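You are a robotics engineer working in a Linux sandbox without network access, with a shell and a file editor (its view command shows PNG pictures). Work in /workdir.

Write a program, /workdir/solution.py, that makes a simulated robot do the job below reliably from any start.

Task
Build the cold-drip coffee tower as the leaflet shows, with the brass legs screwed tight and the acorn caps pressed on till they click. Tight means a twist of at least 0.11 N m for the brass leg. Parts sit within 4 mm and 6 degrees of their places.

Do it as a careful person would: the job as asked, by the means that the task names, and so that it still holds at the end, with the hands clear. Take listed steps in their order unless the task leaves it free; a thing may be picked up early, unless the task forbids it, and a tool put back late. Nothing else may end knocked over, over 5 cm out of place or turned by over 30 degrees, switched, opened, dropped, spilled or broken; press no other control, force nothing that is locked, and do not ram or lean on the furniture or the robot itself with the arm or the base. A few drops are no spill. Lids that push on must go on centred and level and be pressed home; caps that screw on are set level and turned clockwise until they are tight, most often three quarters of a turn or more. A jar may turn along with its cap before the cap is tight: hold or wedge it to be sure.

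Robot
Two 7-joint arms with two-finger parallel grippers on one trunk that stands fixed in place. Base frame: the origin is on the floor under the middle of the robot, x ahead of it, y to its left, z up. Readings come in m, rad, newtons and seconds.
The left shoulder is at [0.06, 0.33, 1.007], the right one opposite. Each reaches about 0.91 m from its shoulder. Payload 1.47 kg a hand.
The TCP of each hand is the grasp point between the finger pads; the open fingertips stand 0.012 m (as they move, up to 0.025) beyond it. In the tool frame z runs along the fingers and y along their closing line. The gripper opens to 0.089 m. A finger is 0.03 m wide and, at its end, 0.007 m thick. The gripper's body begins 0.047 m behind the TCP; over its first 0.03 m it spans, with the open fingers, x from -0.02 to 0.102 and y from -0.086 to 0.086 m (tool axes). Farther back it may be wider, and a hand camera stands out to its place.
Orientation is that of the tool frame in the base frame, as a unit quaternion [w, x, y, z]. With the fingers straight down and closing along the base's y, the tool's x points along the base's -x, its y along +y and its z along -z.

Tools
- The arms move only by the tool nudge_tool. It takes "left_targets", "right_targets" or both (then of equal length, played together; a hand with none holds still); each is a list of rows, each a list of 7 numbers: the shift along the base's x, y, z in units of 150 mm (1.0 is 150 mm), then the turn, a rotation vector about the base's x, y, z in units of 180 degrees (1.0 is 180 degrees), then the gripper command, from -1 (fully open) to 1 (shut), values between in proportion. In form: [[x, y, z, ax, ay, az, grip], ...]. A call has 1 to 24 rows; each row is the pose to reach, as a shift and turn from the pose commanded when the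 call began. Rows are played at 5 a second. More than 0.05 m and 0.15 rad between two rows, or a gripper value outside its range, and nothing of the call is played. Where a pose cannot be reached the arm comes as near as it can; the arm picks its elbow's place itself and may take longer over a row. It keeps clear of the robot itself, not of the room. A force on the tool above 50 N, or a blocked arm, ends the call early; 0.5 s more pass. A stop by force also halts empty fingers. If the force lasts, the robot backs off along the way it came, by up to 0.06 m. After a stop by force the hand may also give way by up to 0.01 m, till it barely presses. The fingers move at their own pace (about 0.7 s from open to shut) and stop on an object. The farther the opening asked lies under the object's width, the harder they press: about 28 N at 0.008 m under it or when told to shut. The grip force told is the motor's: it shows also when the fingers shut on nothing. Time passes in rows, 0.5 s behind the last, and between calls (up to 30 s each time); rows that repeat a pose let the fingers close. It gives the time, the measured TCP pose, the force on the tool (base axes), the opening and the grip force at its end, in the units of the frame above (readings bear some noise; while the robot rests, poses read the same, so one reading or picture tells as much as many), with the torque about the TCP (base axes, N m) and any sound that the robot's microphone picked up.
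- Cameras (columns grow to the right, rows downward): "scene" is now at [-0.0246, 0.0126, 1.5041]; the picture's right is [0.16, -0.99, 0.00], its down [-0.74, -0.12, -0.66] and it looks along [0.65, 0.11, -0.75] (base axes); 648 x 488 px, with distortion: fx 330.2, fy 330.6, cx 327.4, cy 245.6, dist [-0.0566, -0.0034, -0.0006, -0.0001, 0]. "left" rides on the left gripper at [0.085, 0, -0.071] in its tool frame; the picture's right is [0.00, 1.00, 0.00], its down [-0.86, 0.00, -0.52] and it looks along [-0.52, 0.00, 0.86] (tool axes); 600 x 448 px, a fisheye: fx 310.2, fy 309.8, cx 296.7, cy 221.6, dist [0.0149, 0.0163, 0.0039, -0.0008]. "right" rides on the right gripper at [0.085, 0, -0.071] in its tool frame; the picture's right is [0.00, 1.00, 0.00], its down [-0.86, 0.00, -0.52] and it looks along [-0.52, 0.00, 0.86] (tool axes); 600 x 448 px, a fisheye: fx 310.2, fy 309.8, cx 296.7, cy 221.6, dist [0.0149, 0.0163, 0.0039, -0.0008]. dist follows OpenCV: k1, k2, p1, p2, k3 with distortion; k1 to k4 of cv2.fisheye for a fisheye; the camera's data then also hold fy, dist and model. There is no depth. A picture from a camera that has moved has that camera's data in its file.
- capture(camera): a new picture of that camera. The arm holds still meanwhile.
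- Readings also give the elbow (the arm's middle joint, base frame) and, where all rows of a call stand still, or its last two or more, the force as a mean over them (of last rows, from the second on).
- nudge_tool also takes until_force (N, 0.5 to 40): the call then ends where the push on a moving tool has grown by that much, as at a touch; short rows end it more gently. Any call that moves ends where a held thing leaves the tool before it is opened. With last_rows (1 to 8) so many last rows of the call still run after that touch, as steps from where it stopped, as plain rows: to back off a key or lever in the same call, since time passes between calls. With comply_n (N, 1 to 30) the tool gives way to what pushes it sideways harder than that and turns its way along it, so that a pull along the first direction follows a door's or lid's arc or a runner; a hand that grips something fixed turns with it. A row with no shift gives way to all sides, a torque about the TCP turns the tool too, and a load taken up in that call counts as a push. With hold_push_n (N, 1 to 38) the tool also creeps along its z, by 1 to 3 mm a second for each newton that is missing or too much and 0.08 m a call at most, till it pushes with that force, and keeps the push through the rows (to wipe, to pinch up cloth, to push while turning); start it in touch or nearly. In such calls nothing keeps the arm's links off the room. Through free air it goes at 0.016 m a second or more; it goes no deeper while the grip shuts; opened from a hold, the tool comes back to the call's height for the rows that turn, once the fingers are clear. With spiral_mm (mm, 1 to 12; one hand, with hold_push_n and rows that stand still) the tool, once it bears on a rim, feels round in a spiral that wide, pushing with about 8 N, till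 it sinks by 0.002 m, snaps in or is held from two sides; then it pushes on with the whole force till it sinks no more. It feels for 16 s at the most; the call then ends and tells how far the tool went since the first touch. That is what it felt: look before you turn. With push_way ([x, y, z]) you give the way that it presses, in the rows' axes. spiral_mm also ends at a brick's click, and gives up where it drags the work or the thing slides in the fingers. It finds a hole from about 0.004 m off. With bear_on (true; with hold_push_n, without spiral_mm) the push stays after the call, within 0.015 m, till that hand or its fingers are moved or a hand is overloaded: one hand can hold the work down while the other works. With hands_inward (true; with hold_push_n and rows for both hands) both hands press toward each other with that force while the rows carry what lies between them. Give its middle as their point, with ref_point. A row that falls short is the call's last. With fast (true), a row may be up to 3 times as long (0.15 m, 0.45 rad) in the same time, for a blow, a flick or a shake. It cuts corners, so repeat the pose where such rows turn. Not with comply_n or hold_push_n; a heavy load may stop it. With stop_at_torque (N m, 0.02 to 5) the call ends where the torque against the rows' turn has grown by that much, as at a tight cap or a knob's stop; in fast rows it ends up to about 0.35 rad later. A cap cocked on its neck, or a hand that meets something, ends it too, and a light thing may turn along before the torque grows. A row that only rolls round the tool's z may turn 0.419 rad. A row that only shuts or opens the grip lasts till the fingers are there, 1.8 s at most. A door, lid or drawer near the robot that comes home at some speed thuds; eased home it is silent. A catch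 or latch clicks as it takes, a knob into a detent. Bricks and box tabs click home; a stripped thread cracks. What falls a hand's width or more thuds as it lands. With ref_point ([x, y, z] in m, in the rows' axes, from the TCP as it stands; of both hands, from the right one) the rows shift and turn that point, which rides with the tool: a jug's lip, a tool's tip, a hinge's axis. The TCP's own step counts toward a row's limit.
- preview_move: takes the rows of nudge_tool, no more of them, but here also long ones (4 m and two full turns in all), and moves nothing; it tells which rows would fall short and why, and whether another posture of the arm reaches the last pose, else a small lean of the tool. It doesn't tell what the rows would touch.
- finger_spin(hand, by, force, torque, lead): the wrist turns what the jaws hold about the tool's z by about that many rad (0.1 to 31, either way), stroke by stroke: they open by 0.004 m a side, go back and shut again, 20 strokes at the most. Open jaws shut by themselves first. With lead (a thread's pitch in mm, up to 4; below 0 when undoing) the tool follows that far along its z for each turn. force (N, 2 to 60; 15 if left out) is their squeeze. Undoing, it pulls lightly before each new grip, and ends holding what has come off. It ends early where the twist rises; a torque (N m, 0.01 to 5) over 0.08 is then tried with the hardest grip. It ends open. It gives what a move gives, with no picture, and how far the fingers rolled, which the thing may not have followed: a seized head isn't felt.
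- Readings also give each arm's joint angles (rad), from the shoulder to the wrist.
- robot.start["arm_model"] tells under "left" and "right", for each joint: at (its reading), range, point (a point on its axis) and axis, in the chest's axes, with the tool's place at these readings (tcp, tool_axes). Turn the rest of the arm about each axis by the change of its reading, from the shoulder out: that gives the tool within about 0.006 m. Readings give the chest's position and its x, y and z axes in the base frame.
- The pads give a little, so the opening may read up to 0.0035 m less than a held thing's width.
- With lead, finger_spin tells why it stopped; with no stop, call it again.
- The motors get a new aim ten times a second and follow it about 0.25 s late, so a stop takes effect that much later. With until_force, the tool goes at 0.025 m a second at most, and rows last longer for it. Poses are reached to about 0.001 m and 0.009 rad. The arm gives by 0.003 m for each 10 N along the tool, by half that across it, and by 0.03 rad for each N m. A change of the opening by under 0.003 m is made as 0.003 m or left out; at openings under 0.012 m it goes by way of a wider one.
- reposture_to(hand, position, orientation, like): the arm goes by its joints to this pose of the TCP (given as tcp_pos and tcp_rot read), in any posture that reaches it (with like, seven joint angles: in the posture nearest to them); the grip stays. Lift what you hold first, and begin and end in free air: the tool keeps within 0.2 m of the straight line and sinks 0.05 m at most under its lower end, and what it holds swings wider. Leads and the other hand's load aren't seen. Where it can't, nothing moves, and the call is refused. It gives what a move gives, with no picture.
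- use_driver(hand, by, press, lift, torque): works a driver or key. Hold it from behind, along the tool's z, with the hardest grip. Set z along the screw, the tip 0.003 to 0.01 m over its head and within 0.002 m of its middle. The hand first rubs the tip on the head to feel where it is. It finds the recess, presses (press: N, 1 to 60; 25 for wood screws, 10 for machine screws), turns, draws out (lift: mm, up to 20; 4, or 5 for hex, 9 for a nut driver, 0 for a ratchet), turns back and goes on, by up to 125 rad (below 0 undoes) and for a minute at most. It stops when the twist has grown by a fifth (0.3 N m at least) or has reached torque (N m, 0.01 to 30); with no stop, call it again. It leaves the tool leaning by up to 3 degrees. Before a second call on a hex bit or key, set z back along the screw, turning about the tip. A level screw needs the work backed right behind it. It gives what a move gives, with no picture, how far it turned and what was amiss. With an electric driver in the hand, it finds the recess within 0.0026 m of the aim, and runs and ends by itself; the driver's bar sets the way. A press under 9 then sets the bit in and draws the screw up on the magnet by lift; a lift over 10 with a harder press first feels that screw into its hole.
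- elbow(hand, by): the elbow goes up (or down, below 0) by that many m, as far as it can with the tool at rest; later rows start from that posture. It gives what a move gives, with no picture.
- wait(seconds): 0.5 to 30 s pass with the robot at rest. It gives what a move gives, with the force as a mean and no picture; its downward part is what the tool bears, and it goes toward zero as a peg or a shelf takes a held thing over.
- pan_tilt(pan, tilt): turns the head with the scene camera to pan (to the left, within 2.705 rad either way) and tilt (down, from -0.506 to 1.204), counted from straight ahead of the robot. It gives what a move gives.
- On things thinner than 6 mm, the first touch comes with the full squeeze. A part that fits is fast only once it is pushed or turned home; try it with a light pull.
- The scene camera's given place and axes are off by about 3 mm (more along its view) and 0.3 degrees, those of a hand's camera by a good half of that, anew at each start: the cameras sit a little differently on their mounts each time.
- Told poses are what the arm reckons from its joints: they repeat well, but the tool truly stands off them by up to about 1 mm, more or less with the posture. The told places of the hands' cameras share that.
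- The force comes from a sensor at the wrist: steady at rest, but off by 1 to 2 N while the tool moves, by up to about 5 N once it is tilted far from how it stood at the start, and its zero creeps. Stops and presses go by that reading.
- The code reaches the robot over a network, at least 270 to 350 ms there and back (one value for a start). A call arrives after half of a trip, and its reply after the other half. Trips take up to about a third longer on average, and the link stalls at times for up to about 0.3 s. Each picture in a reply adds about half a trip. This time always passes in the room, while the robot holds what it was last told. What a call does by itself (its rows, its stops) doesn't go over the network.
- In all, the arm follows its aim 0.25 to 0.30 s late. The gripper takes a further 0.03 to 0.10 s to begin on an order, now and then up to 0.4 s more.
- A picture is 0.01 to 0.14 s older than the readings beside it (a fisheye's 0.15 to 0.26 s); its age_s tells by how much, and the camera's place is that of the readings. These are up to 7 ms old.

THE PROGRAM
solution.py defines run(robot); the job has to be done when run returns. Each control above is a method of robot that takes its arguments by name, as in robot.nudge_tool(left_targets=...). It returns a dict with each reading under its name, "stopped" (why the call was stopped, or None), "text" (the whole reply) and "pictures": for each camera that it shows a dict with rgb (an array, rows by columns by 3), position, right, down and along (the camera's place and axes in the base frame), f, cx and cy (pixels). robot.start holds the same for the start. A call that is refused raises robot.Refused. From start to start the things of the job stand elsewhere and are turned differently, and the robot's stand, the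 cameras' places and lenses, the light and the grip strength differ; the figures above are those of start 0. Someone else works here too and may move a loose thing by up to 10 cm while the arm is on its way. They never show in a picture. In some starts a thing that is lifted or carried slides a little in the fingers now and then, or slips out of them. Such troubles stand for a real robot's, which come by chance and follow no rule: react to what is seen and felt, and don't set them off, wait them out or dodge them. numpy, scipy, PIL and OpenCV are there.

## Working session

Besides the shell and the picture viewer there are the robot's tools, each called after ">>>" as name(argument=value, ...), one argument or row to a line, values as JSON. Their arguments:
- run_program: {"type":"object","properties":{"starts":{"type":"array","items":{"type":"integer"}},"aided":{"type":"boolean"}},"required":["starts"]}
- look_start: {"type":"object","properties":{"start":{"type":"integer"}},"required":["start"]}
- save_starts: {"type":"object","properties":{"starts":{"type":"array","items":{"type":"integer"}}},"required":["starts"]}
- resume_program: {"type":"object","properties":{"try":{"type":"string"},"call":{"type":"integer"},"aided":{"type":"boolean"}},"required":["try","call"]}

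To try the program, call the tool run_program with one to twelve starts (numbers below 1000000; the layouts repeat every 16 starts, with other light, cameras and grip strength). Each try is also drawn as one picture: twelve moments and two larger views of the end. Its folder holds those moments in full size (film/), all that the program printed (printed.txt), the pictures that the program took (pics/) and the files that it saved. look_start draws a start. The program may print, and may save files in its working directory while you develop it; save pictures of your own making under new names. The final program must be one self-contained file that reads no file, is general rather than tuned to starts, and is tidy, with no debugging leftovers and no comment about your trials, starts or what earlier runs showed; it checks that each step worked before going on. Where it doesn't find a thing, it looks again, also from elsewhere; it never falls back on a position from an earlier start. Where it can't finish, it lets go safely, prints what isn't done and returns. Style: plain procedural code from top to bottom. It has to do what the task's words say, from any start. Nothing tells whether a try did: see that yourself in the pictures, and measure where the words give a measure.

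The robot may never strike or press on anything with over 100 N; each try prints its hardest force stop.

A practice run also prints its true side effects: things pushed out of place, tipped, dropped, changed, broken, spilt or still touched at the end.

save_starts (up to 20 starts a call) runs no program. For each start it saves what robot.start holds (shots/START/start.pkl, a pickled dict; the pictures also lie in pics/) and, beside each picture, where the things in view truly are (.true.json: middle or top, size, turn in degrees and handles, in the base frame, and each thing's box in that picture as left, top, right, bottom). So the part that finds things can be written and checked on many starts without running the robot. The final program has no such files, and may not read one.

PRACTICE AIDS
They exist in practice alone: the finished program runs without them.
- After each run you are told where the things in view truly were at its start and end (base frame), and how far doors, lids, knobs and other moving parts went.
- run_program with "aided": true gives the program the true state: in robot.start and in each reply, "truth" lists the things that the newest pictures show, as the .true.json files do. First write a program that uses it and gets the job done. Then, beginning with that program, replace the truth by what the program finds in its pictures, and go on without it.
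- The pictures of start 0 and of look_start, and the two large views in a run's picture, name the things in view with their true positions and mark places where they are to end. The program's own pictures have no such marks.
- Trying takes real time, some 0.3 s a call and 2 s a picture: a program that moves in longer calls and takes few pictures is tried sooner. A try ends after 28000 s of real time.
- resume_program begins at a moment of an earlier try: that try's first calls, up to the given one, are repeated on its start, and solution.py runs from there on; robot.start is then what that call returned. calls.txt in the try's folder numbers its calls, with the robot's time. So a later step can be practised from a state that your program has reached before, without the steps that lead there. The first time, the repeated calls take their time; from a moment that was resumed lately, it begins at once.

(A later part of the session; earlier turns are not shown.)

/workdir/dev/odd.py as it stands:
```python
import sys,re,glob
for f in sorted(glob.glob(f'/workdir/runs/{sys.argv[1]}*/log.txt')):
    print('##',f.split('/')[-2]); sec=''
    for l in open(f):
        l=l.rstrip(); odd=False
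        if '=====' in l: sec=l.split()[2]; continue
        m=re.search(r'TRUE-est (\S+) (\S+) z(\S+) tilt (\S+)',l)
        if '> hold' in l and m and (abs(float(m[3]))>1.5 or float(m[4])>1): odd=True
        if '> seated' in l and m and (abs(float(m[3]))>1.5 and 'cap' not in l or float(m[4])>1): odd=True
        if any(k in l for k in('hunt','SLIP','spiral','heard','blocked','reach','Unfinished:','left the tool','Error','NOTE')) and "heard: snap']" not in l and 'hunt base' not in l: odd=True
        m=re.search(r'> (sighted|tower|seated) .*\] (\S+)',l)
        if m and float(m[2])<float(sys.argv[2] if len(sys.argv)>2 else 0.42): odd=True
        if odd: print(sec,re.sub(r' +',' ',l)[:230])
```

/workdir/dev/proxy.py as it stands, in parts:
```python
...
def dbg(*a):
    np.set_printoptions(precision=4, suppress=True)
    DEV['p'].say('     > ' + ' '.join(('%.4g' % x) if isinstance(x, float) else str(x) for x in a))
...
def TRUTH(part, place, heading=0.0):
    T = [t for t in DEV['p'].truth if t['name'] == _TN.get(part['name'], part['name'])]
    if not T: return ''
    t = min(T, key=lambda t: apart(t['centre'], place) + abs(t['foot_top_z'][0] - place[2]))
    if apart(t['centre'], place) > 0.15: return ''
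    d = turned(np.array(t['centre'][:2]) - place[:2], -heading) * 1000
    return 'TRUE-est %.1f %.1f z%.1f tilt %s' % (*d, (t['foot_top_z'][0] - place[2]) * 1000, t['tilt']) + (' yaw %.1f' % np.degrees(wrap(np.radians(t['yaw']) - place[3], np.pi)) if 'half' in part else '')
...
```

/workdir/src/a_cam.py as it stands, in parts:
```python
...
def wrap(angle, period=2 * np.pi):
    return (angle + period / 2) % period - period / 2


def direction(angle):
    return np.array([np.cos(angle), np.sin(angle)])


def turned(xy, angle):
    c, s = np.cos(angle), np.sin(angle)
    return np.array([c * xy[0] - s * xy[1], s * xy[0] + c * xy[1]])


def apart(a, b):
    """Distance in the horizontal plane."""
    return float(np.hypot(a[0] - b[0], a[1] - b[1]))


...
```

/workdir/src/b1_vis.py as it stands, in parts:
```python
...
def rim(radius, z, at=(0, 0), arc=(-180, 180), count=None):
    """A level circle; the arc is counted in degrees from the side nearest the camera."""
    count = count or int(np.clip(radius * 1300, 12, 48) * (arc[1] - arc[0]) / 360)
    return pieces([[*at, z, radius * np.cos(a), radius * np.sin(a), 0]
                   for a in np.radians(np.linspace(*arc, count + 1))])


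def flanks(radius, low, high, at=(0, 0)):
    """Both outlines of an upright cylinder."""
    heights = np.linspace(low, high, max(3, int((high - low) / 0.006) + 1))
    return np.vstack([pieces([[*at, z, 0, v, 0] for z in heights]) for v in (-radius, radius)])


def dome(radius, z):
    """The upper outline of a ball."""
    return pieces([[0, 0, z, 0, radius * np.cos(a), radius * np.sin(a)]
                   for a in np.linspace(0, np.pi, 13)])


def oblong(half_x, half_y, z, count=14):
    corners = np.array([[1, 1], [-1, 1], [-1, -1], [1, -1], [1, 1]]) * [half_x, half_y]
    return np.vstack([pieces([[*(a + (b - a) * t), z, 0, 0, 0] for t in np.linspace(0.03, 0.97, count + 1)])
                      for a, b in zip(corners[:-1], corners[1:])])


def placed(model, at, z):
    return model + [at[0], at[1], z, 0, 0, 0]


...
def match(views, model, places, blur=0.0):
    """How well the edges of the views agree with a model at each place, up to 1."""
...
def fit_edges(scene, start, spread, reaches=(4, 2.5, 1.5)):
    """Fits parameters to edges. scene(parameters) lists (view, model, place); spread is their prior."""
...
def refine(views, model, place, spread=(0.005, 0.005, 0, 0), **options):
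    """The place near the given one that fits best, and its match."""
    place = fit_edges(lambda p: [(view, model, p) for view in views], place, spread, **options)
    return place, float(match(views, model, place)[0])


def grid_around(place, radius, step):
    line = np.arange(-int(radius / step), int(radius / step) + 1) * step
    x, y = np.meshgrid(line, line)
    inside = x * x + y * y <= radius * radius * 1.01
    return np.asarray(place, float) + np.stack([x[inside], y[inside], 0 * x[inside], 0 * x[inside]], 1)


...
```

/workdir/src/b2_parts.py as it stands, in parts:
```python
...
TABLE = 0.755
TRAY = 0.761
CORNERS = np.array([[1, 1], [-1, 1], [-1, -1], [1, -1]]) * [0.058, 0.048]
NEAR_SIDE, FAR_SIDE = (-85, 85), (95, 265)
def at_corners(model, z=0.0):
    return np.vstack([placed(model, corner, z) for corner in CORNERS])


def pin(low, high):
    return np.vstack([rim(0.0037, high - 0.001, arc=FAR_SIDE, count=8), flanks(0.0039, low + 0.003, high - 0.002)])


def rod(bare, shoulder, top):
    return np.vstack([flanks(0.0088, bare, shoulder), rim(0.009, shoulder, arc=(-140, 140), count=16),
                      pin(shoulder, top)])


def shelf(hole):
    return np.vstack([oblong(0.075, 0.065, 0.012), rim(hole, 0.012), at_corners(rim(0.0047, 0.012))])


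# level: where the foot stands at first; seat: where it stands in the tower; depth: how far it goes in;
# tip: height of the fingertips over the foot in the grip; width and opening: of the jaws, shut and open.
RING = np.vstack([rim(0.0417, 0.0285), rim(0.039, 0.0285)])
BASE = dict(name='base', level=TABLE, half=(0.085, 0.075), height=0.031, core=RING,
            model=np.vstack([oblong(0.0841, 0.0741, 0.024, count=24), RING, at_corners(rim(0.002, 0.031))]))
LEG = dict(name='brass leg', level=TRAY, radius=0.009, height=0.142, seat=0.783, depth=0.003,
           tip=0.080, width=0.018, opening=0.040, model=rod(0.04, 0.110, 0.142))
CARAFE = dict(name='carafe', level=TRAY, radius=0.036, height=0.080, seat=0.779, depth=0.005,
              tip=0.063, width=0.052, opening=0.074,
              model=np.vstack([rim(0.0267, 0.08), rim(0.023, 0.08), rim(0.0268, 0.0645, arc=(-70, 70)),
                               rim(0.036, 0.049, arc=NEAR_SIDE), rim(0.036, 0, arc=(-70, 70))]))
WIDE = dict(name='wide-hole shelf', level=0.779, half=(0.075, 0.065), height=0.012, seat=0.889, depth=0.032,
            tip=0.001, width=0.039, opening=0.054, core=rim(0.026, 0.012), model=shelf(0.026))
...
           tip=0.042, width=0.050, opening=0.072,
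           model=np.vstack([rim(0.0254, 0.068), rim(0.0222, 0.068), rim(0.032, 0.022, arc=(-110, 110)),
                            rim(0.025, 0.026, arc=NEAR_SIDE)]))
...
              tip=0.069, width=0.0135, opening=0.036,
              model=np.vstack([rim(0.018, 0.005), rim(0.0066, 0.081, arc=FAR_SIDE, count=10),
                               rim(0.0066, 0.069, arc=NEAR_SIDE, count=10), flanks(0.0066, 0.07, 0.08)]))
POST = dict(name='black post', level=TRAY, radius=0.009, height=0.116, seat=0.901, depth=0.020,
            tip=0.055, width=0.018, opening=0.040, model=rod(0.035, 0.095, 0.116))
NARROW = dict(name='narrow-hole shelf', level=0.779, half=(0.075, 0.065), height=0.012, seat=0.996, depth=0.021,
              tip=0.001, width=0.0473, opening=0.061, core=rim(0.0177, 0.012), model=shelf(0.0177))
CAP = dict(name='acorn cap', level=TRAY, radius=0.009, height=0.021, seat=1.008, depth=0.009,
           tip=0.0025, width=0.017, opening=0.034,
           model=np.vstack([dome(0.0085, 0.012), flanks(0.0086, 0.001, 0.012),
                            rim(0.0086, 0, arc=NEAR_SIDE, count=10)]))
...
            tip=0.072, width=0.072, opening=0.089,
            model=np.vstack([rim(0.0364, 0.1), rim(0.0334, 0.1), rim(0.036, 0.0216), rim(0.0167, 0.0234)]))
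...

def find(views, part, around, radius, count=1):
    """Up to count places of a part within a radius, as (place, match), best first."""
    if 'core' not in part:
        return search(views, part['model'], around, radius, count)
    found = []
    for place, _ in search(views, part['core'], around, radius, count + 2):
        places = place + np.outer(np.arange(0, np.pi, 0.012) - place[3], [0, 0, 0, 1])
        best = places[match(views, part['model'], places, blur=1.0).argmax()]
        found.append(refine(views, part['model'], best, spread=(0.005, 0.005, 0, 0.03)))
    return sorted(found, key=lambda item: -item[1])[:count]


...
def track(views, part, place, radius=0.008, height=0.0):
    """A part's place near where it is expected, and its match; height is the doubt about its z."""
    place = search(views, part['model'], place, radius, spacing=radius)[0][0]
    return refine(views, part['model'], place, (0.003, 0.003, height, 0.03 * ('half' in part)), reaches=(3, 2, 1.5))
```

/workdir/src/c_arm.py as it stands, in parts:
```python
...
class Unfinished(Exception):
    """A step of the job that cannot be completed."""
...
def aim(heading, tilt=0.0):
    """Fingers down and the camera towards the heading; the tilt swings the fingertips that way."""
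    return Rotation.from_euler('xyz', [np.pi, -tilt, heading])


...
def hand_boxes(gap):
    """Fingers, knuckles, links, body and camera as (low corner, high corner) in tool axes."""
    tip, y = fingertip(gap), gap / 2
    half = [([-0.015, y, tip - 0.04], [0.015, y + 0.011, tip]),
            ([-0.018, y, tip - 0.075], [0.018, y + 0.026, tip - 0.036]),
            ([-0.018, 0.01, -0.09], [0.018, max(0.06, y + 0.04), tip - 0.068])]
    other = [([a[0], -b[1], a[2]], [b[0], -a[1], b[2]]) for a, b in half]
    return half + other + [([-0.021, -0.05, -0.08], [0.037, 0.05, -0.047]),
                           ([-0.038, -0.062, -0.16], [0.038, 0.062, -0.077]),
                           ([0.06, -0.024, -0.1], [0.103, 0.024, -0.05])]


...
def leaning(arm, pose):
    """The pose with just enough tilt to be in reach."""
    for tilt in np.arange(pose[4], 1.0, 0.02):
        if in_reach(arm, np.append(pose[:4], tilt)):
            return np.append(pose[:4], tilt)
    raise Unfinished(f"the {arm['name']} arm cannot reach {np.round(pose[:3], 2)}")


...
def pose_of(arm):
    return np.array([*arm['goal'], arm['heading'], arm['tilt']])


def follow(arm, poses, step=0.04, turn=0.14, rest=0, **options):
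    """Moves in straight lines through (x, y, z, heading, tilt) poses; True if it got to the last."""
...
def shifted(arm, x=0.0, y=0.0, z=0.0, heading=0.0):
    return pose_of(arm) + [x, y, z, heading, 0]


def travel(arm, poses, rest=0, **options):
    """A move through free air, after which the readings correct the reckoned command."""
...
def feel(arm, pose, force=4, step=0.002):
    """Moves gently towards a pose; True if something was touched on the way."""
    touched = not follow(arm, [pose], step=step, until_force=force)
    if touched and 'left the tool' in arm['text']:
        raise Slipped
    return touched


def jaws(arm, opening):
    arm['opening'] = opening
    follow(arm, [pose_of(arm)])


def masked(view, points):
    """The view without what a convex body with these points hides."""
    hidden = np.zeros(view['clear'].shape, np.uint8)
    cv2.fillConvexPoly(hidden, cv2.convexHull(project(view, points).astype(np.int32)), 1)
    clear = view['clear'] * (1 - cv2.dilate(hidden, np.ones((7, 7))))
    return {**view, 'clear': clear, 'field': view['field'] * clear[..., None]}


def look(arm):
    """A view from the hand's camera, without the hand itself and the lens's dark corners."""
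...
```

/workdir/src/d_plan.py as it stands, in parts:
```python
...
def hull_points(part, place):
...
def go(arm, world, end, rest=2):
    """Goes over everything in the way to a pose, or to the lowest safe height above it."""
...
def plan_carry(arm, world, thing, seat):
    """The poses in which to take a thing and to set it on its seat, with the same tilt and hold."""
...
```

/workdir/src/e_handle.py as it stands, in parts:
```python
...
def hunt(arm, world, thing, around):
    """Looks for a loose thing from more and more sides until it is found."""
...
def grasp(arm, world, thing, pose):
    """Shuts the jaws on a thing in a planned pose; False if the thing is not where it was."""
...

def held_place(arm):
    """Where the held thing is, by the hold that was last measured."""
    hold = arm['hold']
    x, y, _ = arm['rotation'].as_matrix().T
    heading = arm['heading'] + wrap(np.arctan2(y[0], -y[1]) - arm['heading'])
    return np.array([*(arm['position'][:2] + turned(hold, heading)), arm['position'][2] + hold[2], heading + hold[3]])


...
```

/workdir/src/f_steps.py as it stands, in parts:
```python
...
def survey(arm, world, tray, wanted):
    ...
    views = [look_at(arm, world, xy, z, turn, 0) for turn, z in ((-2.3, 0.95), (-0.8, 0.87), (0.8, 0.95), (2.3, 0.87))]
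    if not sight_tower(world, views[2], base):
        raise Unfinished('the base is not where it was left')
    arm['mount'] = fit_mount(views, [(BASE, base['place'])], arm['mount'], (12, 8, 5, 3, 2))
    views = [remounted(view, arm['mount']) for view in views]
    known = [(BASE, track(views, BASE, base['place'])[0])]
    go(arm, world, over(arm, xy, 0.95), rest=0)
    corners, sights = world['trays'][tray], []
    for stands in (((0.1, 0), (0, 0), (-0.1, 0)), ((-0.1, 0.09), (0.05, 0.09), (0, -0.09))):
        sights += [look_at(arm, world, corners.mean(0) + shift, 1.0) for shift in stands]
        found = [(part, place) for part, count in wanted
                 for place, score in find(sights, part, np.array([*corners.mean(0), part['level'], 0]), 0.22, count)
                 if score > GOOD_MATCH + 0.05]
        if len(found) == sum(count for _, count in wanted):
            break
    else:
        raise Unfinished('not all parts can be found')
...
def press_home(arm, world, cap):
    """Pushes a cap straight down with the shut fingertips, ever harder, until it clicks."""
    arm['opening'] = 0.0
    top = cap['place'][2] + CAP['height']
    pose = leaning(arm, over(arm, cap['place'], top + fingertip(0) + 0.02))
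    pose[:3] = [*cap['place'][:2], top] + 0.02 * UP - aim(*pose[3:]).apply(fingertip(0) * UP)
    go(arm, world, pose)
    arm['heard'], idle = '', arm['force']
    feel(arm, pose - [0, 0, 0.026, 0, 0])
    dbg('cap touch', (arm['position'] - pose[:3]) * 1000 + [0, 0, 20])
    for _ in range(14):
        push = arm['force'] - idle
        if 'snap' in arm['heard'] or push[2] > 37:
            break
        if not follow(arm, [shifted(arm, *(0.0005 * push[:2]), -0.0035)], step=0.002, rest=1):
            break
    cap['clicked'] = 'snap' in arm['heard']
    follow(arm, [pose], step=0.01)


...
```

View /workdir/v/a.png

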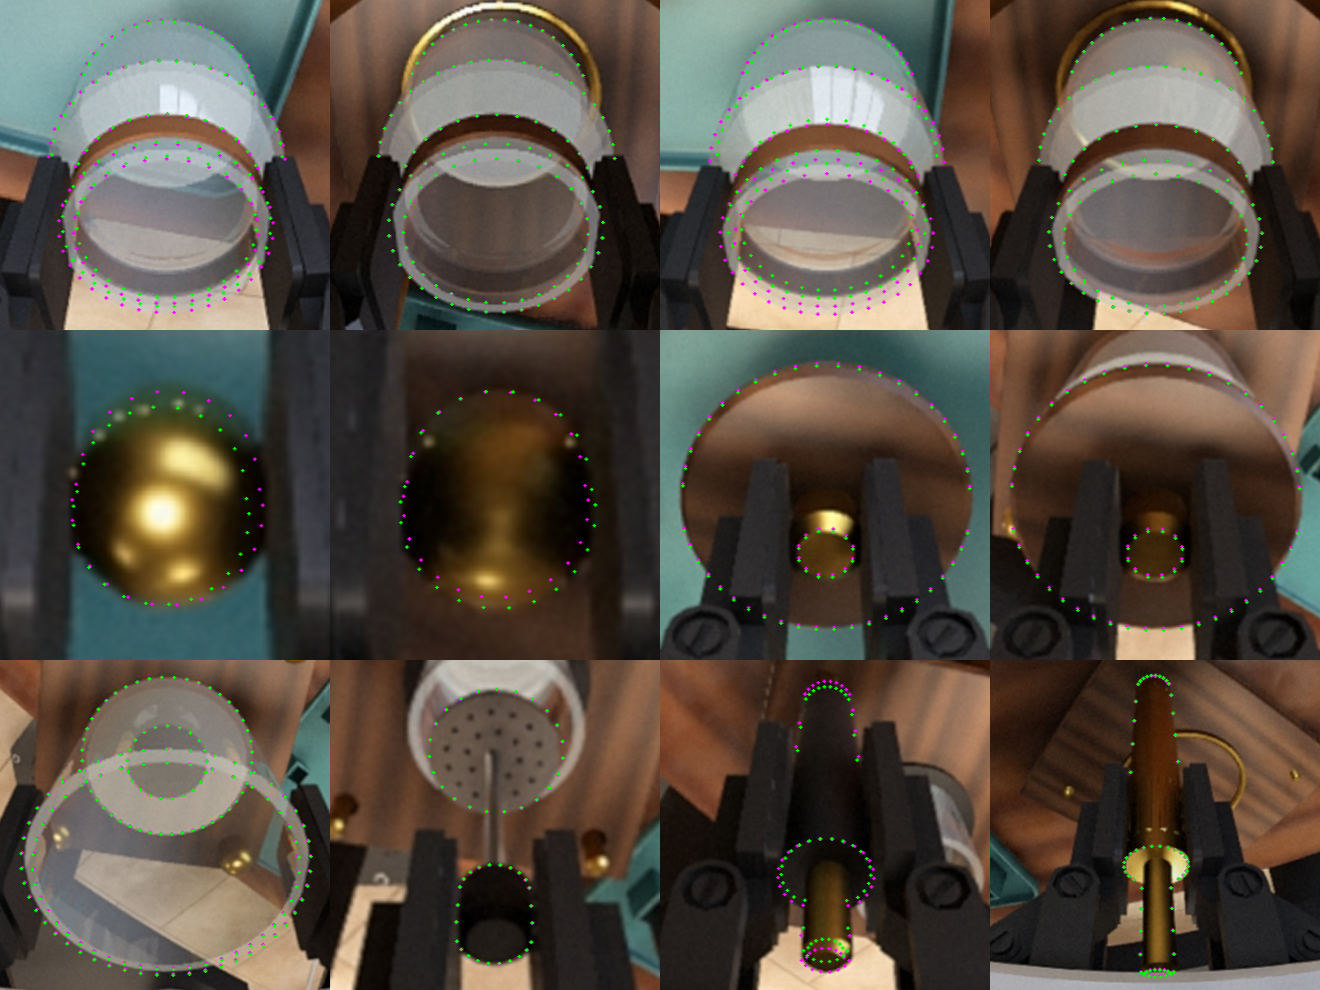

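```bash
cd /workdir; git init -q 2>/dev/null; git add src dev >/dev/null 2>&1; git commit -qm "first full pipeline" 2>&1 | tail -1; cp -r src /tmp/src_v1
python3 - <<'E'
p='src/c_arm.py'; s=open(p).read()
s=s.replace('''            ([-0.018, y, tip - 0.075], [0.018, y + 0.026, tip - 0.036]),
            ([-0.018, 0.01, -0.09], [0.018, max(0.06, y + 0.04), tip - 0.068])]''','''            ([-0.018, y + 0.003, tip - 0.075], [0.018, y + 0.026, tip - 0.036]),
            ([-0.018, min(y + 0.006, 0.022), -0.09], [0.018, max(0.06, y + 0.04), tip - 0.068])]''')
s=s.replace("clear = view['clear'] * (1 - cv2.dilate(hidden, np.ones((7, 7))))","clear = view['clear'] * (1 - hidden)")
open(p,'w').write(s)

p='src/b2_parts.py'; s=open(p).read()
a=s.index("def rod("); b=s.index("def find(")
s=s[:a]+'''def rod(bare, shoulder, top):
    return np.vstack([flanks(0.0088, bare, shoulder), rim(0.009, shoulder, arc=(-140, 140), count=16),
                      pin(shoulder, top)])


def held_rod(bare, shoulder, top):
    return np.vstack([rim(0.0088, 0, arc=(-70, 70), count=10), flanks(0.0088, 0.002, bare)[::3],
                      rim(0.009, shoulder, arc=(-140, 140), count=20), pin(shoulder, top),
                      rim(0.003, top, arc=NEAR_SIDE, count=8)])


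def shelf(hole, corner):
    return np.vstack([oblong(0.075, 0.065, 0.012), rim(hole, 0.012), at_corners(corner)])


def pin_top(height):
    return np.vstack([pin(0.012, height), rim(0.003, height)])


# level: where the foot stands at first; seat: where it stands in the tower; depth: how far it goes in;
# slack: how far off that height a touch still counts as home; tip: height of the fingertips over the foot
# in the grip; width and opening: of the jaws, shut and open; held, fitted: models for these states.
RING = np.vstack([rim(0.0417, 0.0285), rim(0.039, 0.0285)])
BORE = rim(0.0047, 0.012)
BASE = dict(name='base', level=TABLE, half=(0.085, 0.075), height=0.031, core=RING,
            model=np.vstack([oblong(0.0841, 0.0741, 0.024, count=24), RING, at_corners(rim(0.002, 0.031))]))
LEG = dict(name='brass leg', level=TRAY, radius=0.009, height=0.142, seat=0.783, depth=0.003, slack=0.0023,
           tip=0.080, width=0.018, opening=0.040, model=rod(0.04, 0.110, 0.142), held=held_rod(0.07, 0.110, 0.142))
CARAFE = dict(name='carafe', level=TRAY, radius=0.036, height=0.080, seat=0.779, depth=0.005, slack=0.012,
              tip=0.061, width=0.052, opening=0.074,
              model=np.vstack([rim(0.0267, 0.08), rim(0.023, 0.08), rim(0.0268, 0.0645, arc=(-70, 70)),
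                               rim(0.036, 0.049, arc=NEAR_SIDE), rim(0.036, 0, arc=(-70, 70))]))
WIDE = dict(name='wide-hole shelf', level=0.779, half=(0.075, 0.065), height=0.012, seat=0.889, depth=0.032,
            slack=0.008, tip=0.001, width=0.039, opening=0.054, core=rim(0.026, 0.012),
            model=shelf(0.026, BORE), fitted=shelf(0.026, pin_top(0.032)))
CUP = dict(name='grounds cup', level=TRAY, radius=0.032, height=0.068, seat=0.879, depth=0.022, slack=0.012,
           tip=0.042, width=0.050, opening=0.072,
           model=np.vstack([rim(0.0254, 0.068), rim(0.0222, 0.068), rim(0.032, 0.022, arc=(-110, 110)),
                            rim(0.025, 0.026, arc=NEAR_SIDE)]))
FILTER = dict(name='stem filter', level=TRAY, radius=0.018, height=0.082, seat=0.883, depth=0.065, slack=0.015,
              tip=0.069, width=0.0135, opening=0.036,
              model=np.vstack([rim(0.018, 0.005), rim(0.0066, 0.081, arc=FAR_SIDE, count=10),
                               rim(0.0066, 0.069, arc=NEAR_SIDE, count=10), flanks(0.0066, 0.07, 0.08)]))
POST = dict(name='black post', level=TRAY, radius=0.009, height=0.116, seat=0.901, depth=0.020, slack=0.010,
            tip=0.055, width=0.018, opening=0.040, model=rod(0.035, 0.095, 0.116), held=held_rod(0.045, 0.095, 0.116))
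NARROW = dict(name='narrow-hole shelf', level=0.779, half=(0.075, 0.065), height=0.012, seat=0.996, depth=0.021,
              slack=0.008, tip=0.001, width=0.0473, opening=0.061, core=rim(0.0177, 0.012),
              model=shelf(0.0177, BORE), fitted=shelf(0.0177, pin_top(0.021)))
CAP = dict(name='acorn cap', level=TRAY, radius=0.009, height=0.021, seat=1.0095, depth=0.0075, slack=0.004,
           tip=0.0025, width=0.017, opening=0.034,
           model=np.vstack([dome(0.0085, 0.012), flanks(0.0086, 0.001, 0.012),
                            rim(0.0086, 0, arc=NEAR_SIDE, count=10)]))
TANK = dict(name='drip tank', level=TRAY, radius=0.036, height=0.100, seat=0.984, depth=0.024, slack=0.012,
            tip=0.072, width=0.072, opening=0.089,
            model=np.vstack([rim(0.0364, 0.1), rim(0.0334, 0.1), rim(0.036, 0.0216), rim(0.0167, 0.0234)]))
LID = dict(name='lid', level=TRAY, radius=0.037, height=0.033, seat=1.076, depth=0.008, slack=0.012,
           tip=0.016, width=0.017, opening=0.040,
           model=np.vstack([rim(0.0372, 0.014, arc=FAR_SIDE), rim(0.0372, 0.011, arc=NEAR_SIDE), rim(0.0063, 0.033)]))
GOOD_MATCH = 0.42
FAIR_MATCH = 0.3


'''+s[b:]
s=s.replace("tip=0.061, width=0.052","tip=0.063, width=0.052")
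open(p,'w').write(s)

p='src/e_handle.py'; s=open(p).read()
a=s.index("def held_place"); 
s=s[:a]+'''def hand_heading(arm):
    y = arm['rotation'].as_matrix()[:, 1]
    return arm['heading'] + wrap(np.arctan2(y[0], -y[1]) - arm['heading'])


def held_place(arm, hold):
    """The place of a thing in the hand. A hold is its [x, y, z, yaw] counted from the TCP and the
    heading, and then the hand's tilt at which it is upright."""
    heading = hand_heading(arm)
    return np.array([*(arm['position'][:2] + turned(hold, heading)), arm['position'][2] + hold[2], heading + hold[3]])


def note_hold(arm, thing, hold):
    load = hull_points(thing['part'], hold)
    arm.update(held=thing, hold=hold, load=aim(0, hold[4]).inv().apply(load))


def drop_hold(arm):
    arm.update(held=None, load=np.zeros((0, 3)))


def check_hold(arm):
    """Looks how the held thing sits in the fingers, in case it has slid."""
    thing, view = arm['held'], look(arm)
    part = thing['part']
    model, turn = part.get('held', part['model']), 0.01 * ('half' in part)
    if abs(arm['gap'] - part['width']) > 0.006:
        raise Slipped

    def scene(hold):
        level = aim(hand_heading(arm), hold[4]) * arm['rotation'].inv()
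        position = arm['position'] + level.apply(view['position'] - arm['position'])
        return [({**view, 'position': position, 'axes': level.apply(view['axes'])}, model, held_place(arm, hold))]

    def merit(hold):
        (levelled, _, place), = scene(hold)
        return match([levelled], model, place)[0]

    kept = fit_edges(scene, arm['hold'], (0.0005, 0.0007, 0.0005, turn, 0.003))
    slides = grid_around(np.zeros(4), 0.014, 0.0007)
    holds = kept + slides[:, [0, 2, 1, 2, 2]]
    scores = match([scene(kept)[0][0]], model, [held_place(arm, hold) for hold in holds], blur=1.0)
    slid = holds[np.argmax(scores - 25 * abs(slides[:, 0]) - 5 * abs(slides[:, 1]))]
    slid = fit_edges(scene, slid, (0.001, 0.0007, 0.001, turn, 0.015))
    dbg('hold', part['name'], (kept - arm['hold']) * 1000, merit(kept), (slid - arm['hold']) * 1000, merit(slid),
        TRUTH(part, held_place(arm, kept), arm['heading']))
    if merit(slid) > max(GOOD_MATCH, 1.5 * merit(kept)):
        dbg('NOTE slid')
        kept = slid
    note_hold(arm, thing, kept)


def lift(arm, thing):
    """Draws the gripped thing straight up from where it stands."""
    heading, offset = hand_heading(arm), thing['place'][:3] - arm['position']
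    hold = np.array([*turned(offset, -heading), offset[2], thing['place'][3] - heading, arm['tilt']])
    hold[1] *= 'half' in thing['part']
    note_hold(arm, thing, hold)
    arm['heard'] = ''
    travel(arm, [leaning(arm, shifted(arm, z=0.04))], step=0.008, rest=2)
    check_hold(arm)


def seat_place(part, host, corner):
    x, y, _, yaw = host['place']
    return np.array([*(turned((0, 0) if corner is None else CORNERS[corner], yaw) + [x, y]), part['seat'], yaw])


def move_tower(world, old, new):
    """Moves everything built along with one of its parts."""
    old = old.copy()
    turn = wrap(new[3] - old[3], np.pi)
    for thing in world['things']:
        if thing['built']:
            x, y, z, yaw = thing['place']
            thing['place'] = np.array([*(new[:2] + turned([x, y] - old[:2], turn)), z, yaw + turn])


def laden(world, host):
    """The host's part, its model joined by those of the things that were built after it."""
    built = [thing for thing in world['things'] if thing['built']]
    after = [thing for thing in built[[thing is host for thing in built].index(True) + 1:] if thing['part'] is not FILTER]
    models = [placed(thing['part']['model'], turned(thing['place'] - host['place'], -host['place'][3]),
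                     thing['place'][2] - host['place'][2]) for thing in after]
    whole = {**host['part'], 'model': np.vstack([host['part'].get('fitted', host['part']['model']), *models])}
    for model, thing in zip(models, after):
        if apart(thing['place'], host['place']) < 0.01:
            whole['core'] = model
    return whole


def sight_tower(world, view, host):
    """Corrects the tower's place by the part that is to carry the next one; False if it is not seen."""
    part = laden(world, host)
    place, score = track([view], part, host['place'])
    if score < GOOD_MATCH:
        other, better = find([view], part, host['place'], 0.11)[0]
        if better > score + 0.05:
            place, score = (other if 'half' in part else np.append(other[:3], place[3])), better
    dbg('tower', part['name'], (place - host['place']) * 1000, score, TRUTH(host['part'], place))
    if score >= FAIR_MATCH:
        move_tower(world, host['place'], place)
    return score >= FAIR_MATCH


def sight_seat(arm, world, part, host, corner, pose):
    """Measures a seat from close by, with the hand turned as it will be when it sets the part."""
    def view_from(xy, z):
        go(arm, world, [*xy, z, *pose[3:]])
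        view = look(arm)
        return masked(view, arm['position'] + arm['rotation'].apply(arm['load'])) if arm['held'] else view

    top = host['place'][2] + host['part']['height']
    for turn, rise in ((0.0, 0.1), (0.8, 0.13), (-0.8, 0.16)):
        view = view_from(host['place'][:2] - 0.065 * direction(pose[3] + turn), top + rise)
        if sight_tower(world, view, host):
            break
    else:
        raise Unfinished(f"the seat of the {part['name']} cannot be seen")
    seat = seat_place(part, host, corner)
    if 'half' in part:
        pins = at_corners(pin_top(part['depth']))
        top, score = refine([view], pins, seat, (0.0005, 0.0005, 0, 0.005), reaches=(3, 2, 1.5))
        dbg('pins', (top - seat) * 1000, score)
        seat = top
    elif part is POST or part is CAP:
        view = view_from(seat[:2] - 0.025 * direction(pose[3]), top + 0.06)
        pin_foot = np.array([*seat[:2], host['place'][2], 0])
        top, score = refine([view], pin_top(host['part']['depth']), pin_foot, (0.001, 0.001, 0, 0), reaches=(5, 3, 2))
        dbg('pin', (top - seat)[:2] * 1000, score)
        seat[:2] = top[:2]
    return seat


def seating_pose(arm, seat, heading):
    """The pose, turned about to the heading, that puts the held thing upright on its seat."""
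    hold = arm['hold']
    if 'half' in arm['held']['part']:
        heading += wrap(seat[3] - hold[3] - heading, np.pi)
    return np.array([*(seat[:2] - turned(hold, heading)), seat[2] - hold[2], heading, hold[4]])


def set_down(arm, world, seat, heading):
    """Lowers the held thing onto its seat, feeling for the opening if need be; True if it went home."""
    part = arm['held']['part']
    above = np.array([0, 0, part['depth'] + 0.012, 0, 0])
    go(arm, world, seating_pose(arm, seat, heading) + above)
    check_hold(arm)
    home = seating_pose(arm, seat, heading)
    travel(arm, [np.array([*home[:2], max(arm['goal'][2], home[2] + above[2]), *home[3:]])], rest=2)
    bottom = home - [0, 0, part['slack'] + 0.005, 0, 0]

    def excess():
        return arm['position'][2] - home[2]

    if not feel(arm, home + above / 2, step=0.004) and not feel(arm, bottom):
        return False
    dbg('over seat', (arm['position'] - home[:3]) * 1000)
    if excess() > part['slack']:
        feel(arm, bottom - [0, 0, 0.008, 0, 0], force=9)
        dbg('NOTE pushed', (arm['position'] - home[:3]) * 1000)
    if excess() > part['slack']:
        follow(arm, [pose_of(arm)], rest=2, hold_push_n=8, spiral_mm=4, push_way=[0, 0, -1])
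        feel(arm, shifted(arm, z=bottom[2] - arm['goal'][2]))
        dbg('after spiral', (arm['position'] - home[:3]) * 1000)
    return abs(excess()) <= part['slack']


def let_go(arm):
    thing = arm['held']
    thing['place'] = held_place(arm, arm['hold'])
    jaws(arm, thing['part']['opening'])
    drop_hold(arm)


def seated(arm, world, thing, seat):
    """Backs off from a thing that was let go, and looks whether it stands on its seat."""
    part = thing['part']
    thing['place'] = seat.copy()
    go(arm, world, shifted(arm, z=part['height'] - part['tip'] + 0.02))
    place, score = track([look(arm)], {**part, 'model': part.get('fitted', part['model'])}, seat, radius=0.005)
    dbg('seated', part['name'], (place - seat) * 1000, score, TRUTH(part, place))
    thing['built'] = score > FAIR_MATCH and apart(place, seat) < 0.0038
    if thing['built']:
        thing['place'] = seat if part is LEG else place
        world['things'].sort(key=lambda other: other is thing)
    return thing['built']


def fit(arm, world, thing, host, corner=None, fasten=None):
    """Takes a thing to its seat on the host, fastens it there and checks it, trying again as needed."""
    part, seat = thing['part'], None
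    for _ in range(6):
        take, put = plan_carry(arm, world, thing, seat_place(part, host, corner))
        arm['opening'] = part['opening']
        if seat is None:
            seat = sight_seat(arm, world, part, host, corner, put)
        if not grasp(arm, world, thing, take):
            hunt(arm, world, thing, thing['place'])
            continue
        try:
            lift(arm, thing)
            for _ in range(3):
                if set_down(arm, world, seat, put[3]):
                    break
                dbg('NOTE not home')
                travel(arm, [leaning(arm, shifted(arm, z=part['depth'] + 0.02))], step=0.005)
                seat = sight_seat(arm, world, part, host, corner, put)
            else:
                raise Unfinished(f"the {part['name']} does not go onto its seat")
            if fasten:
                fasten(arm, world, thing, seat)
            else:
                let_go(arm)
            thing['clicked'] = 'snap' in arm['heard']
        except Slipped:
            dbg('SLIPPED')
            drop_hold(arm)
            arm['opening'] = part['opening']
            hunt(arm, world, thing, np.array([*arm['position'][:2], part['level'], 0]))
            continue
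        if seated(arm, world, thing, seat):
            return
        hunt(arm, world, thing, seat)
    raise Unfinished(f"the {part['name']} could not be fitted")
'''
open(p,'w').write(s)

p='src/f_steps.py'; s=open(p).read()
s=s.replace("(((0.1, 0), (0, 0), (-0.1, 0)), ((-0.1, 0.09), (0.05, 0.09), (0, -0.09)))","(((0.06, 0), (-0.05, 0), (-0.16, 0)), ((-0.15, 0.09), (0, 0.09), (0, -0.09), (-0.15, -0.09)))")
s=s.replace("top = cap['place'][2] + CAP['height']","top = cap['place'][2] + 0.0195")
open(p,'w').write(s)
p='dev/odd.py'; s=open(p).read()
s=s.replace("if odd: print","if '> hold' in l: l=re.sub(r'(\\.\\d)\\d+',r'\\1',l) if 0 else l\n        if odd: print")
open(p,'w').write(s)
E
sed -i 's/np.set_printoptions(precision=4, suppress=True)/np.set_printoptions(precision=4, suppress=True); a = [np.round(x, 1) if isinstance(x, np.ndarray) and a[0] in ("hold", "tower", "seated", "sighted", "pin", "pins", "over seat", "after spiral", "NOTE pushed", "cap touch") else x for x in a]/' dev/proxy.py; grep -n PIN_TOP src/*; python3 dev/build.py
```

```text
bash: line 97: git: command not found
```

>>> run_program(
  starts=[17,20,29,24],
  aided=true,
)

```text
start 17: the program ran to its end; ended at 736 s after 188 calls; force stops 0; side effects: dripper leg4 is still touched; picture: runs/020_start17/film.png
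truly, at the start (base frame, m): coffee tower base middle [0.716, 0.061, 0.77], turned 80.0 degrees; wide-hole shelf middle [0.614, 0.386, 0.785], turned -82.0 degrees; narrow-hole shelf middle [0.776, 0.408, 0.785], turned -82.0 degrees; black post middle [0.56, -0.18, 0.819], turned -82.0 degrees; black post middle [0.639, -0.168, 0.819], turned -82.0 degrees; black post middle [0.718, -0.156, 0.819], turned -82.0 degrees; black post middle [0.797, -0.145, 0.819], turned -82.0 degrees; cold brew carafe middle [0.591, -0.355, 0.801], turned -82.0 degrees; grounds cup middle [0.701, -0.349, 0.795], turned -82.0 degrees; stem filter middle [0.691, -0.258, 0.802], turned -101.0 degrees; drip tank middle [0.818, -0.318, 0.811], turned -82.0 degrees; drip tank lid middle [0.767, -0.224, 0.777], turned -82.0 degrees; brass leg middle [0.594, 0.247, 0.832], turned -82.0 degrees; brass leg middle [0.673, 0.257, 0.832], turned -82.0 degrees; brass leg middle [0.752, 0.268, 0.832], turned -82.0 degrees; brass leg middle [0.832, 0.278, 0.832], turned -82.0 degrees
truly, at the end (base frame, m): coffee tower base middle [0.63, 0.026, 0.77], turned 81.0 degrees; wide-hole shelf middle [0.613, 0.385, 0.785], turned -84.0 degrees; narrow-hole shelf middle [0.775, 0.404, 0.785], turned -83.0 degrees; black post middle [0.56, -0.18, 0.819], turned -82.0 degrees; black post middle [0.639, -0.168, 0.819], turned -82.0 degrees; black post middle [0.718, -0.156, 0.819], turned -82.0 degrees; black post middle [0.797, -0.145, 0.819], turned -82.0 degrees; cold brew carafe middle [0.591, -0.355, 0.801], turned -82.0 degrees; grounds cup middle [0.701, -0.349, 0.795], turned -82.0 degrees; stem filter middle [0.691, -0.258, 0.802], turned -101.0 degrees; drip tank middle [0.818, -0.318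, 0.811], turned -82.0 degrees; drip tank lid middle [0.767, -0.224, 0.777], turned -82.0 degrees; brass leg middle [0.669, -0.039, 0.85], turned -104.0 degrees; brass leg middle [0.687, 0.076, 0.85], turned -96.0 degrees; brass leg middle [0.574, -0.023, 0.85], turned -110.0 degrees; brass leg middle [0.577, 0.051, 0.86], turned -99.0 degrees
<run_path>.Unfinished: the brass leg does not go onto its seat

start 20: the program ran to its end; ended at 1413 s after 529 calls; force stops 0; side effects: none; picture: runs/020_start20/film.png
truly, at the start (base frame, m): coffee tower base middle [0.702, 0.07, 0.77], turned 11.0 degrees; wide-hole shelf middle [0.611, 0.45, 0.785], turned -92.0 degrees; narrow-hole shelf middle [0.775, 0.443, 0.785], turned -92.0 degrees; black post middle [0.574, -0.12, 0.819], turned -86.0 degrees; black post middle [0.654, -0.114, 0.819], turned -86.0 degrees; black post middle [0.734, -0.108, 0.819], turned -86.0 degrees; black post middle [0.814, -0.103, 0.819], turned -86.0 degrees; cold brew carafe middle [0.592, -0.297, 0.801], turned -86.0 degrees; grounds cup middle [0.702, -0.299, 0.795], turned -86.0 degrees; stem filter middle [0.641, -0.217, 0.802], turned -86.0 degrees; drip tank middle [0.821, -0.278, 0.811], turned -86.0 degrees; drip tank lid middle [0.777, -0.18, 0.777], turned -86.0 degrees; brass leg middle [0.567, 0.316, 0.832], turned -92.0 degrees; brass leg middle [0.647, 0.312, 0.832], turned -92.0 degrees; brass leg middle [0.727, 0.309, 0.832], turned -92.0 degrees; brass leg middle [0.807, 0.306, 0.832], turned -92.0 degrees
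truly, at the end (base frame, m): coffee tower base middle [0.625, 0.096, 0.77], turned 12.0 degrees; wide-hole shelf middle [0.626, 0.095, 0.895], turned -168.0 degrees; narrow-hole shelf middle [0.625, 0.096, 1.002], turned -168.0 degrees; black post middle [0.578, 0.037, 0.959], turned -71.0 degrees; black post middle [0.559, 0.131, 0.959], turned -62.0 degrees; black post middle [0.692, 0.06, 0.959], turned -73.0 degrees; black post middle [0.673, 0.154, 0.959], turned -67.0 degrees; cold brew carafe middle [0.625, 0.096, 0.819], turned -75.0 degrees; grounds cup middle [0.625, 0.095, 0.913], turned -52.0 degrees; stem filter middle [0.625, 0.096, 0.924], turned -61.0 degrees; drip tank middle [0.626, 0.096, 1.034], turned -54.0 degrees; drip tank lid middle [0.626, 0.095, 1.093], turned -61.0 degrees; brass leg middle [0.692, 0.06, 0.85], turned -107.0 degrees; brass leg middle [0.672, 0.154, 0.85], turned -101.0 degrees; brass leg middle [0.578, 0.037, 0.85], turned -115.0 degrees; brass leg middle [0.559, 0.131, 0.85], turned -105.0 degrees
The tower is built.

start 29: the program ran to its end; ended at 1024 s after 326 calls; force stops 0; side effects: none; picture: runs/020_start29/film.png
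truly, at the start (base frame, m): coffee tower base middle [0.652, 0.204, 0.77], turned -148.0 degrees; wide-hole shelf middle [0.593, 0.525, 0.785], turned -90.0 degrees; narrow-hole shelf middle [0.757, 0.526, 0.785], turned -90.0 degrees; black post middle [0.525, 0.01, 0.819], turned -90.0 degrees; black post middle [0.605, 0.01, 0.819], turned -90.0 degrees; black post middle [0.685, 0.01, 0.819], turned -90.0 degrees; black post middle [0.765, 0.01, 0.819], turned -90.0 degrees; cold brew carafe middle [0.53, -0.168, 0.801], turned -90.0 degrees; grounds cup middle [0.64, -0.178, 0.795], turned -90.0 degrees; stem filter middle [0.585, -0.092, 0.802], turned -90.0 degrees; drip tank middle [0.76, -0.165, 0.811], turned -90.0 degrees; drip tank lid middle [0.723, -0.064, 0.777], turned -90.0 degrees; brass leg middle [0.556, 0.389, 0.832], turned -90.0 degrees; brass leg middle [0.636, 0.39, 0.832], turned -90.0 degrees; brass leg middle [0.716, 0.39, 0.832], turned -90.0 degrees; brass leg middle [0.796, 0.39, 0.832], turned -90.0 degrees
truly, at the end (base frame, m): coffee tower base middle [0.612, 0.205, 0.77], turned -150.0 degrees; wide-hole shelf middle [0.612, 0.204, 0.895], turned -150.0 degrees; narrow-hole shelf middle [0.757, 0.526, 0.785], turned -90.0 degrees; black post middle [0.525, 0.01, 0.819], turned -90.0 degrees; black post middle [0.605, 0.01, 0.819], turned -90.0 degrees; black post middle [0.685, 0.01, 0.819], turned -90.0 degrees; black post middle [0.765, 0.01, 0.819], turned -90.0 degrees; cold brew carafe middle [0.612, 0.204, 0.819], turned -76.0 degrees; grounds cup middle [0.612, 0.205, 0.913], turned -87.0 degrees; stem filter middle [0.611, 0.205, 0.924], turned -69.0 degrees; drip tank middle [0.76, -0.165, 0.811], turned -90.0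 degrees; drip tank lid middle [0.723, -0.064, 0.777], turned -90.0 degrees; brass leg middle [0.686, 0.192, 0.85], turned -104.0 degrees; brass leg middle [0.638, 0.275, 0.85], turned -92.0 degrees; brass leg middle [0.585, 0.135, 0.85], turned -107.0 degrees; brass leg middle [0.537, 0.218, 0.85], turned -101.0 degrees
<run_path>.Unfinished: the black post could not be fitted

start 24: the program ran to its end; ended at 1433 s after 543 calls; force stops 0; side effects: none; picture: runs/020_start24/film.png
truly, at the start (base frame, m): coffee tower base middle [0.71, 0.077, 0.77], turned 26.0 degrees; wide-hole shelf middle [0.605, 0.396, 0.785], turned -84.0 degrees; narrow-hole shelf middle [0.768, 0.413, 0.785], turned -84.0 degrees; black post middle [0.567, -0.158, 0.819], turned -87.0 degrees; black post middle [0.647, -0.153, 0.819], turned -87.0 degrees; black post middle [0.727, -0.148, 0.819], turned -87.0 degrees; black post middle [0.807, -0.144, 0.819], turned -87.0 degrees; cold brew carafe middle [0.583, -0.335, 0.801], turned -87.0 degrees; grounds cup middle [0.693, -0.339, 0.795], turned -87.0 degrees; stem filter middle [0.665, -0.255, 0.802], turned -128.0 degrees; drip tank middle [0.812, -0.319, 0.811], turned -87.0 degrees; drip tank lid middle [0.769, -0.22, 0.777], turned -87.0 degrees; brass leg middle [0.581, 0.257, 0.832], turned -84.0 degrees; brass leg middle [0.66, 0.265, 0.832], turned -84.0 degrees; brass leg middle [0.74, 0.273, 0.832], turned -84.0 degrees; brass leg middle [0.819, 0.281, 0.832], turned -84.0 degrees
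truly, at the end (base frame, m): coffee tower base middle [0.627, 0.049, 0.77], turned 27.0 degrees; wide-hole shelf middle [0.627, 0.049, 0.895], turned 27.0 degrees; narrow-hole shelf middle [0.627, 0.048, 1.002], turned -153.0 degrees; black post middle [0.597, -0.021, 0.959], turned -75.0 degrees; black post middle [0.554, 0.065, 0.959], turned -76.0 degrees; black post middle [0.701, 0.032, 0.959], turned -73.0 degrees; black post middle [0.657, 0.118, 0.959], turned -64.0 degrees; cold brew carafe middle [0.627, 0.048, 0.819], turned -63.0 degrees; grounds cup middle [0.628, 0.048, 0.913], turned -30.0 degrees; stem filter middle [0.628, 0.048, 0.924], turned -102.0 degrees; drip tank middle [0.627, 0.048, 1.034], turned -54.0 degrees; drip tank lid middle [0.627, 0.048, 1.093], turned -62.0 degrees; brass leg middle [0.7, 0.032, 0.85], turned -99.0 degrees; brass leg middle [0.597, -0.02, 0.85], turned -109.0 degrees; brass leg middle [0.657, 0.118, 0.85], turned -99.0 degrees; brass leg middle [0.554, 0.065, 0.85], turned -105.0 degrees
The tower is built.
```

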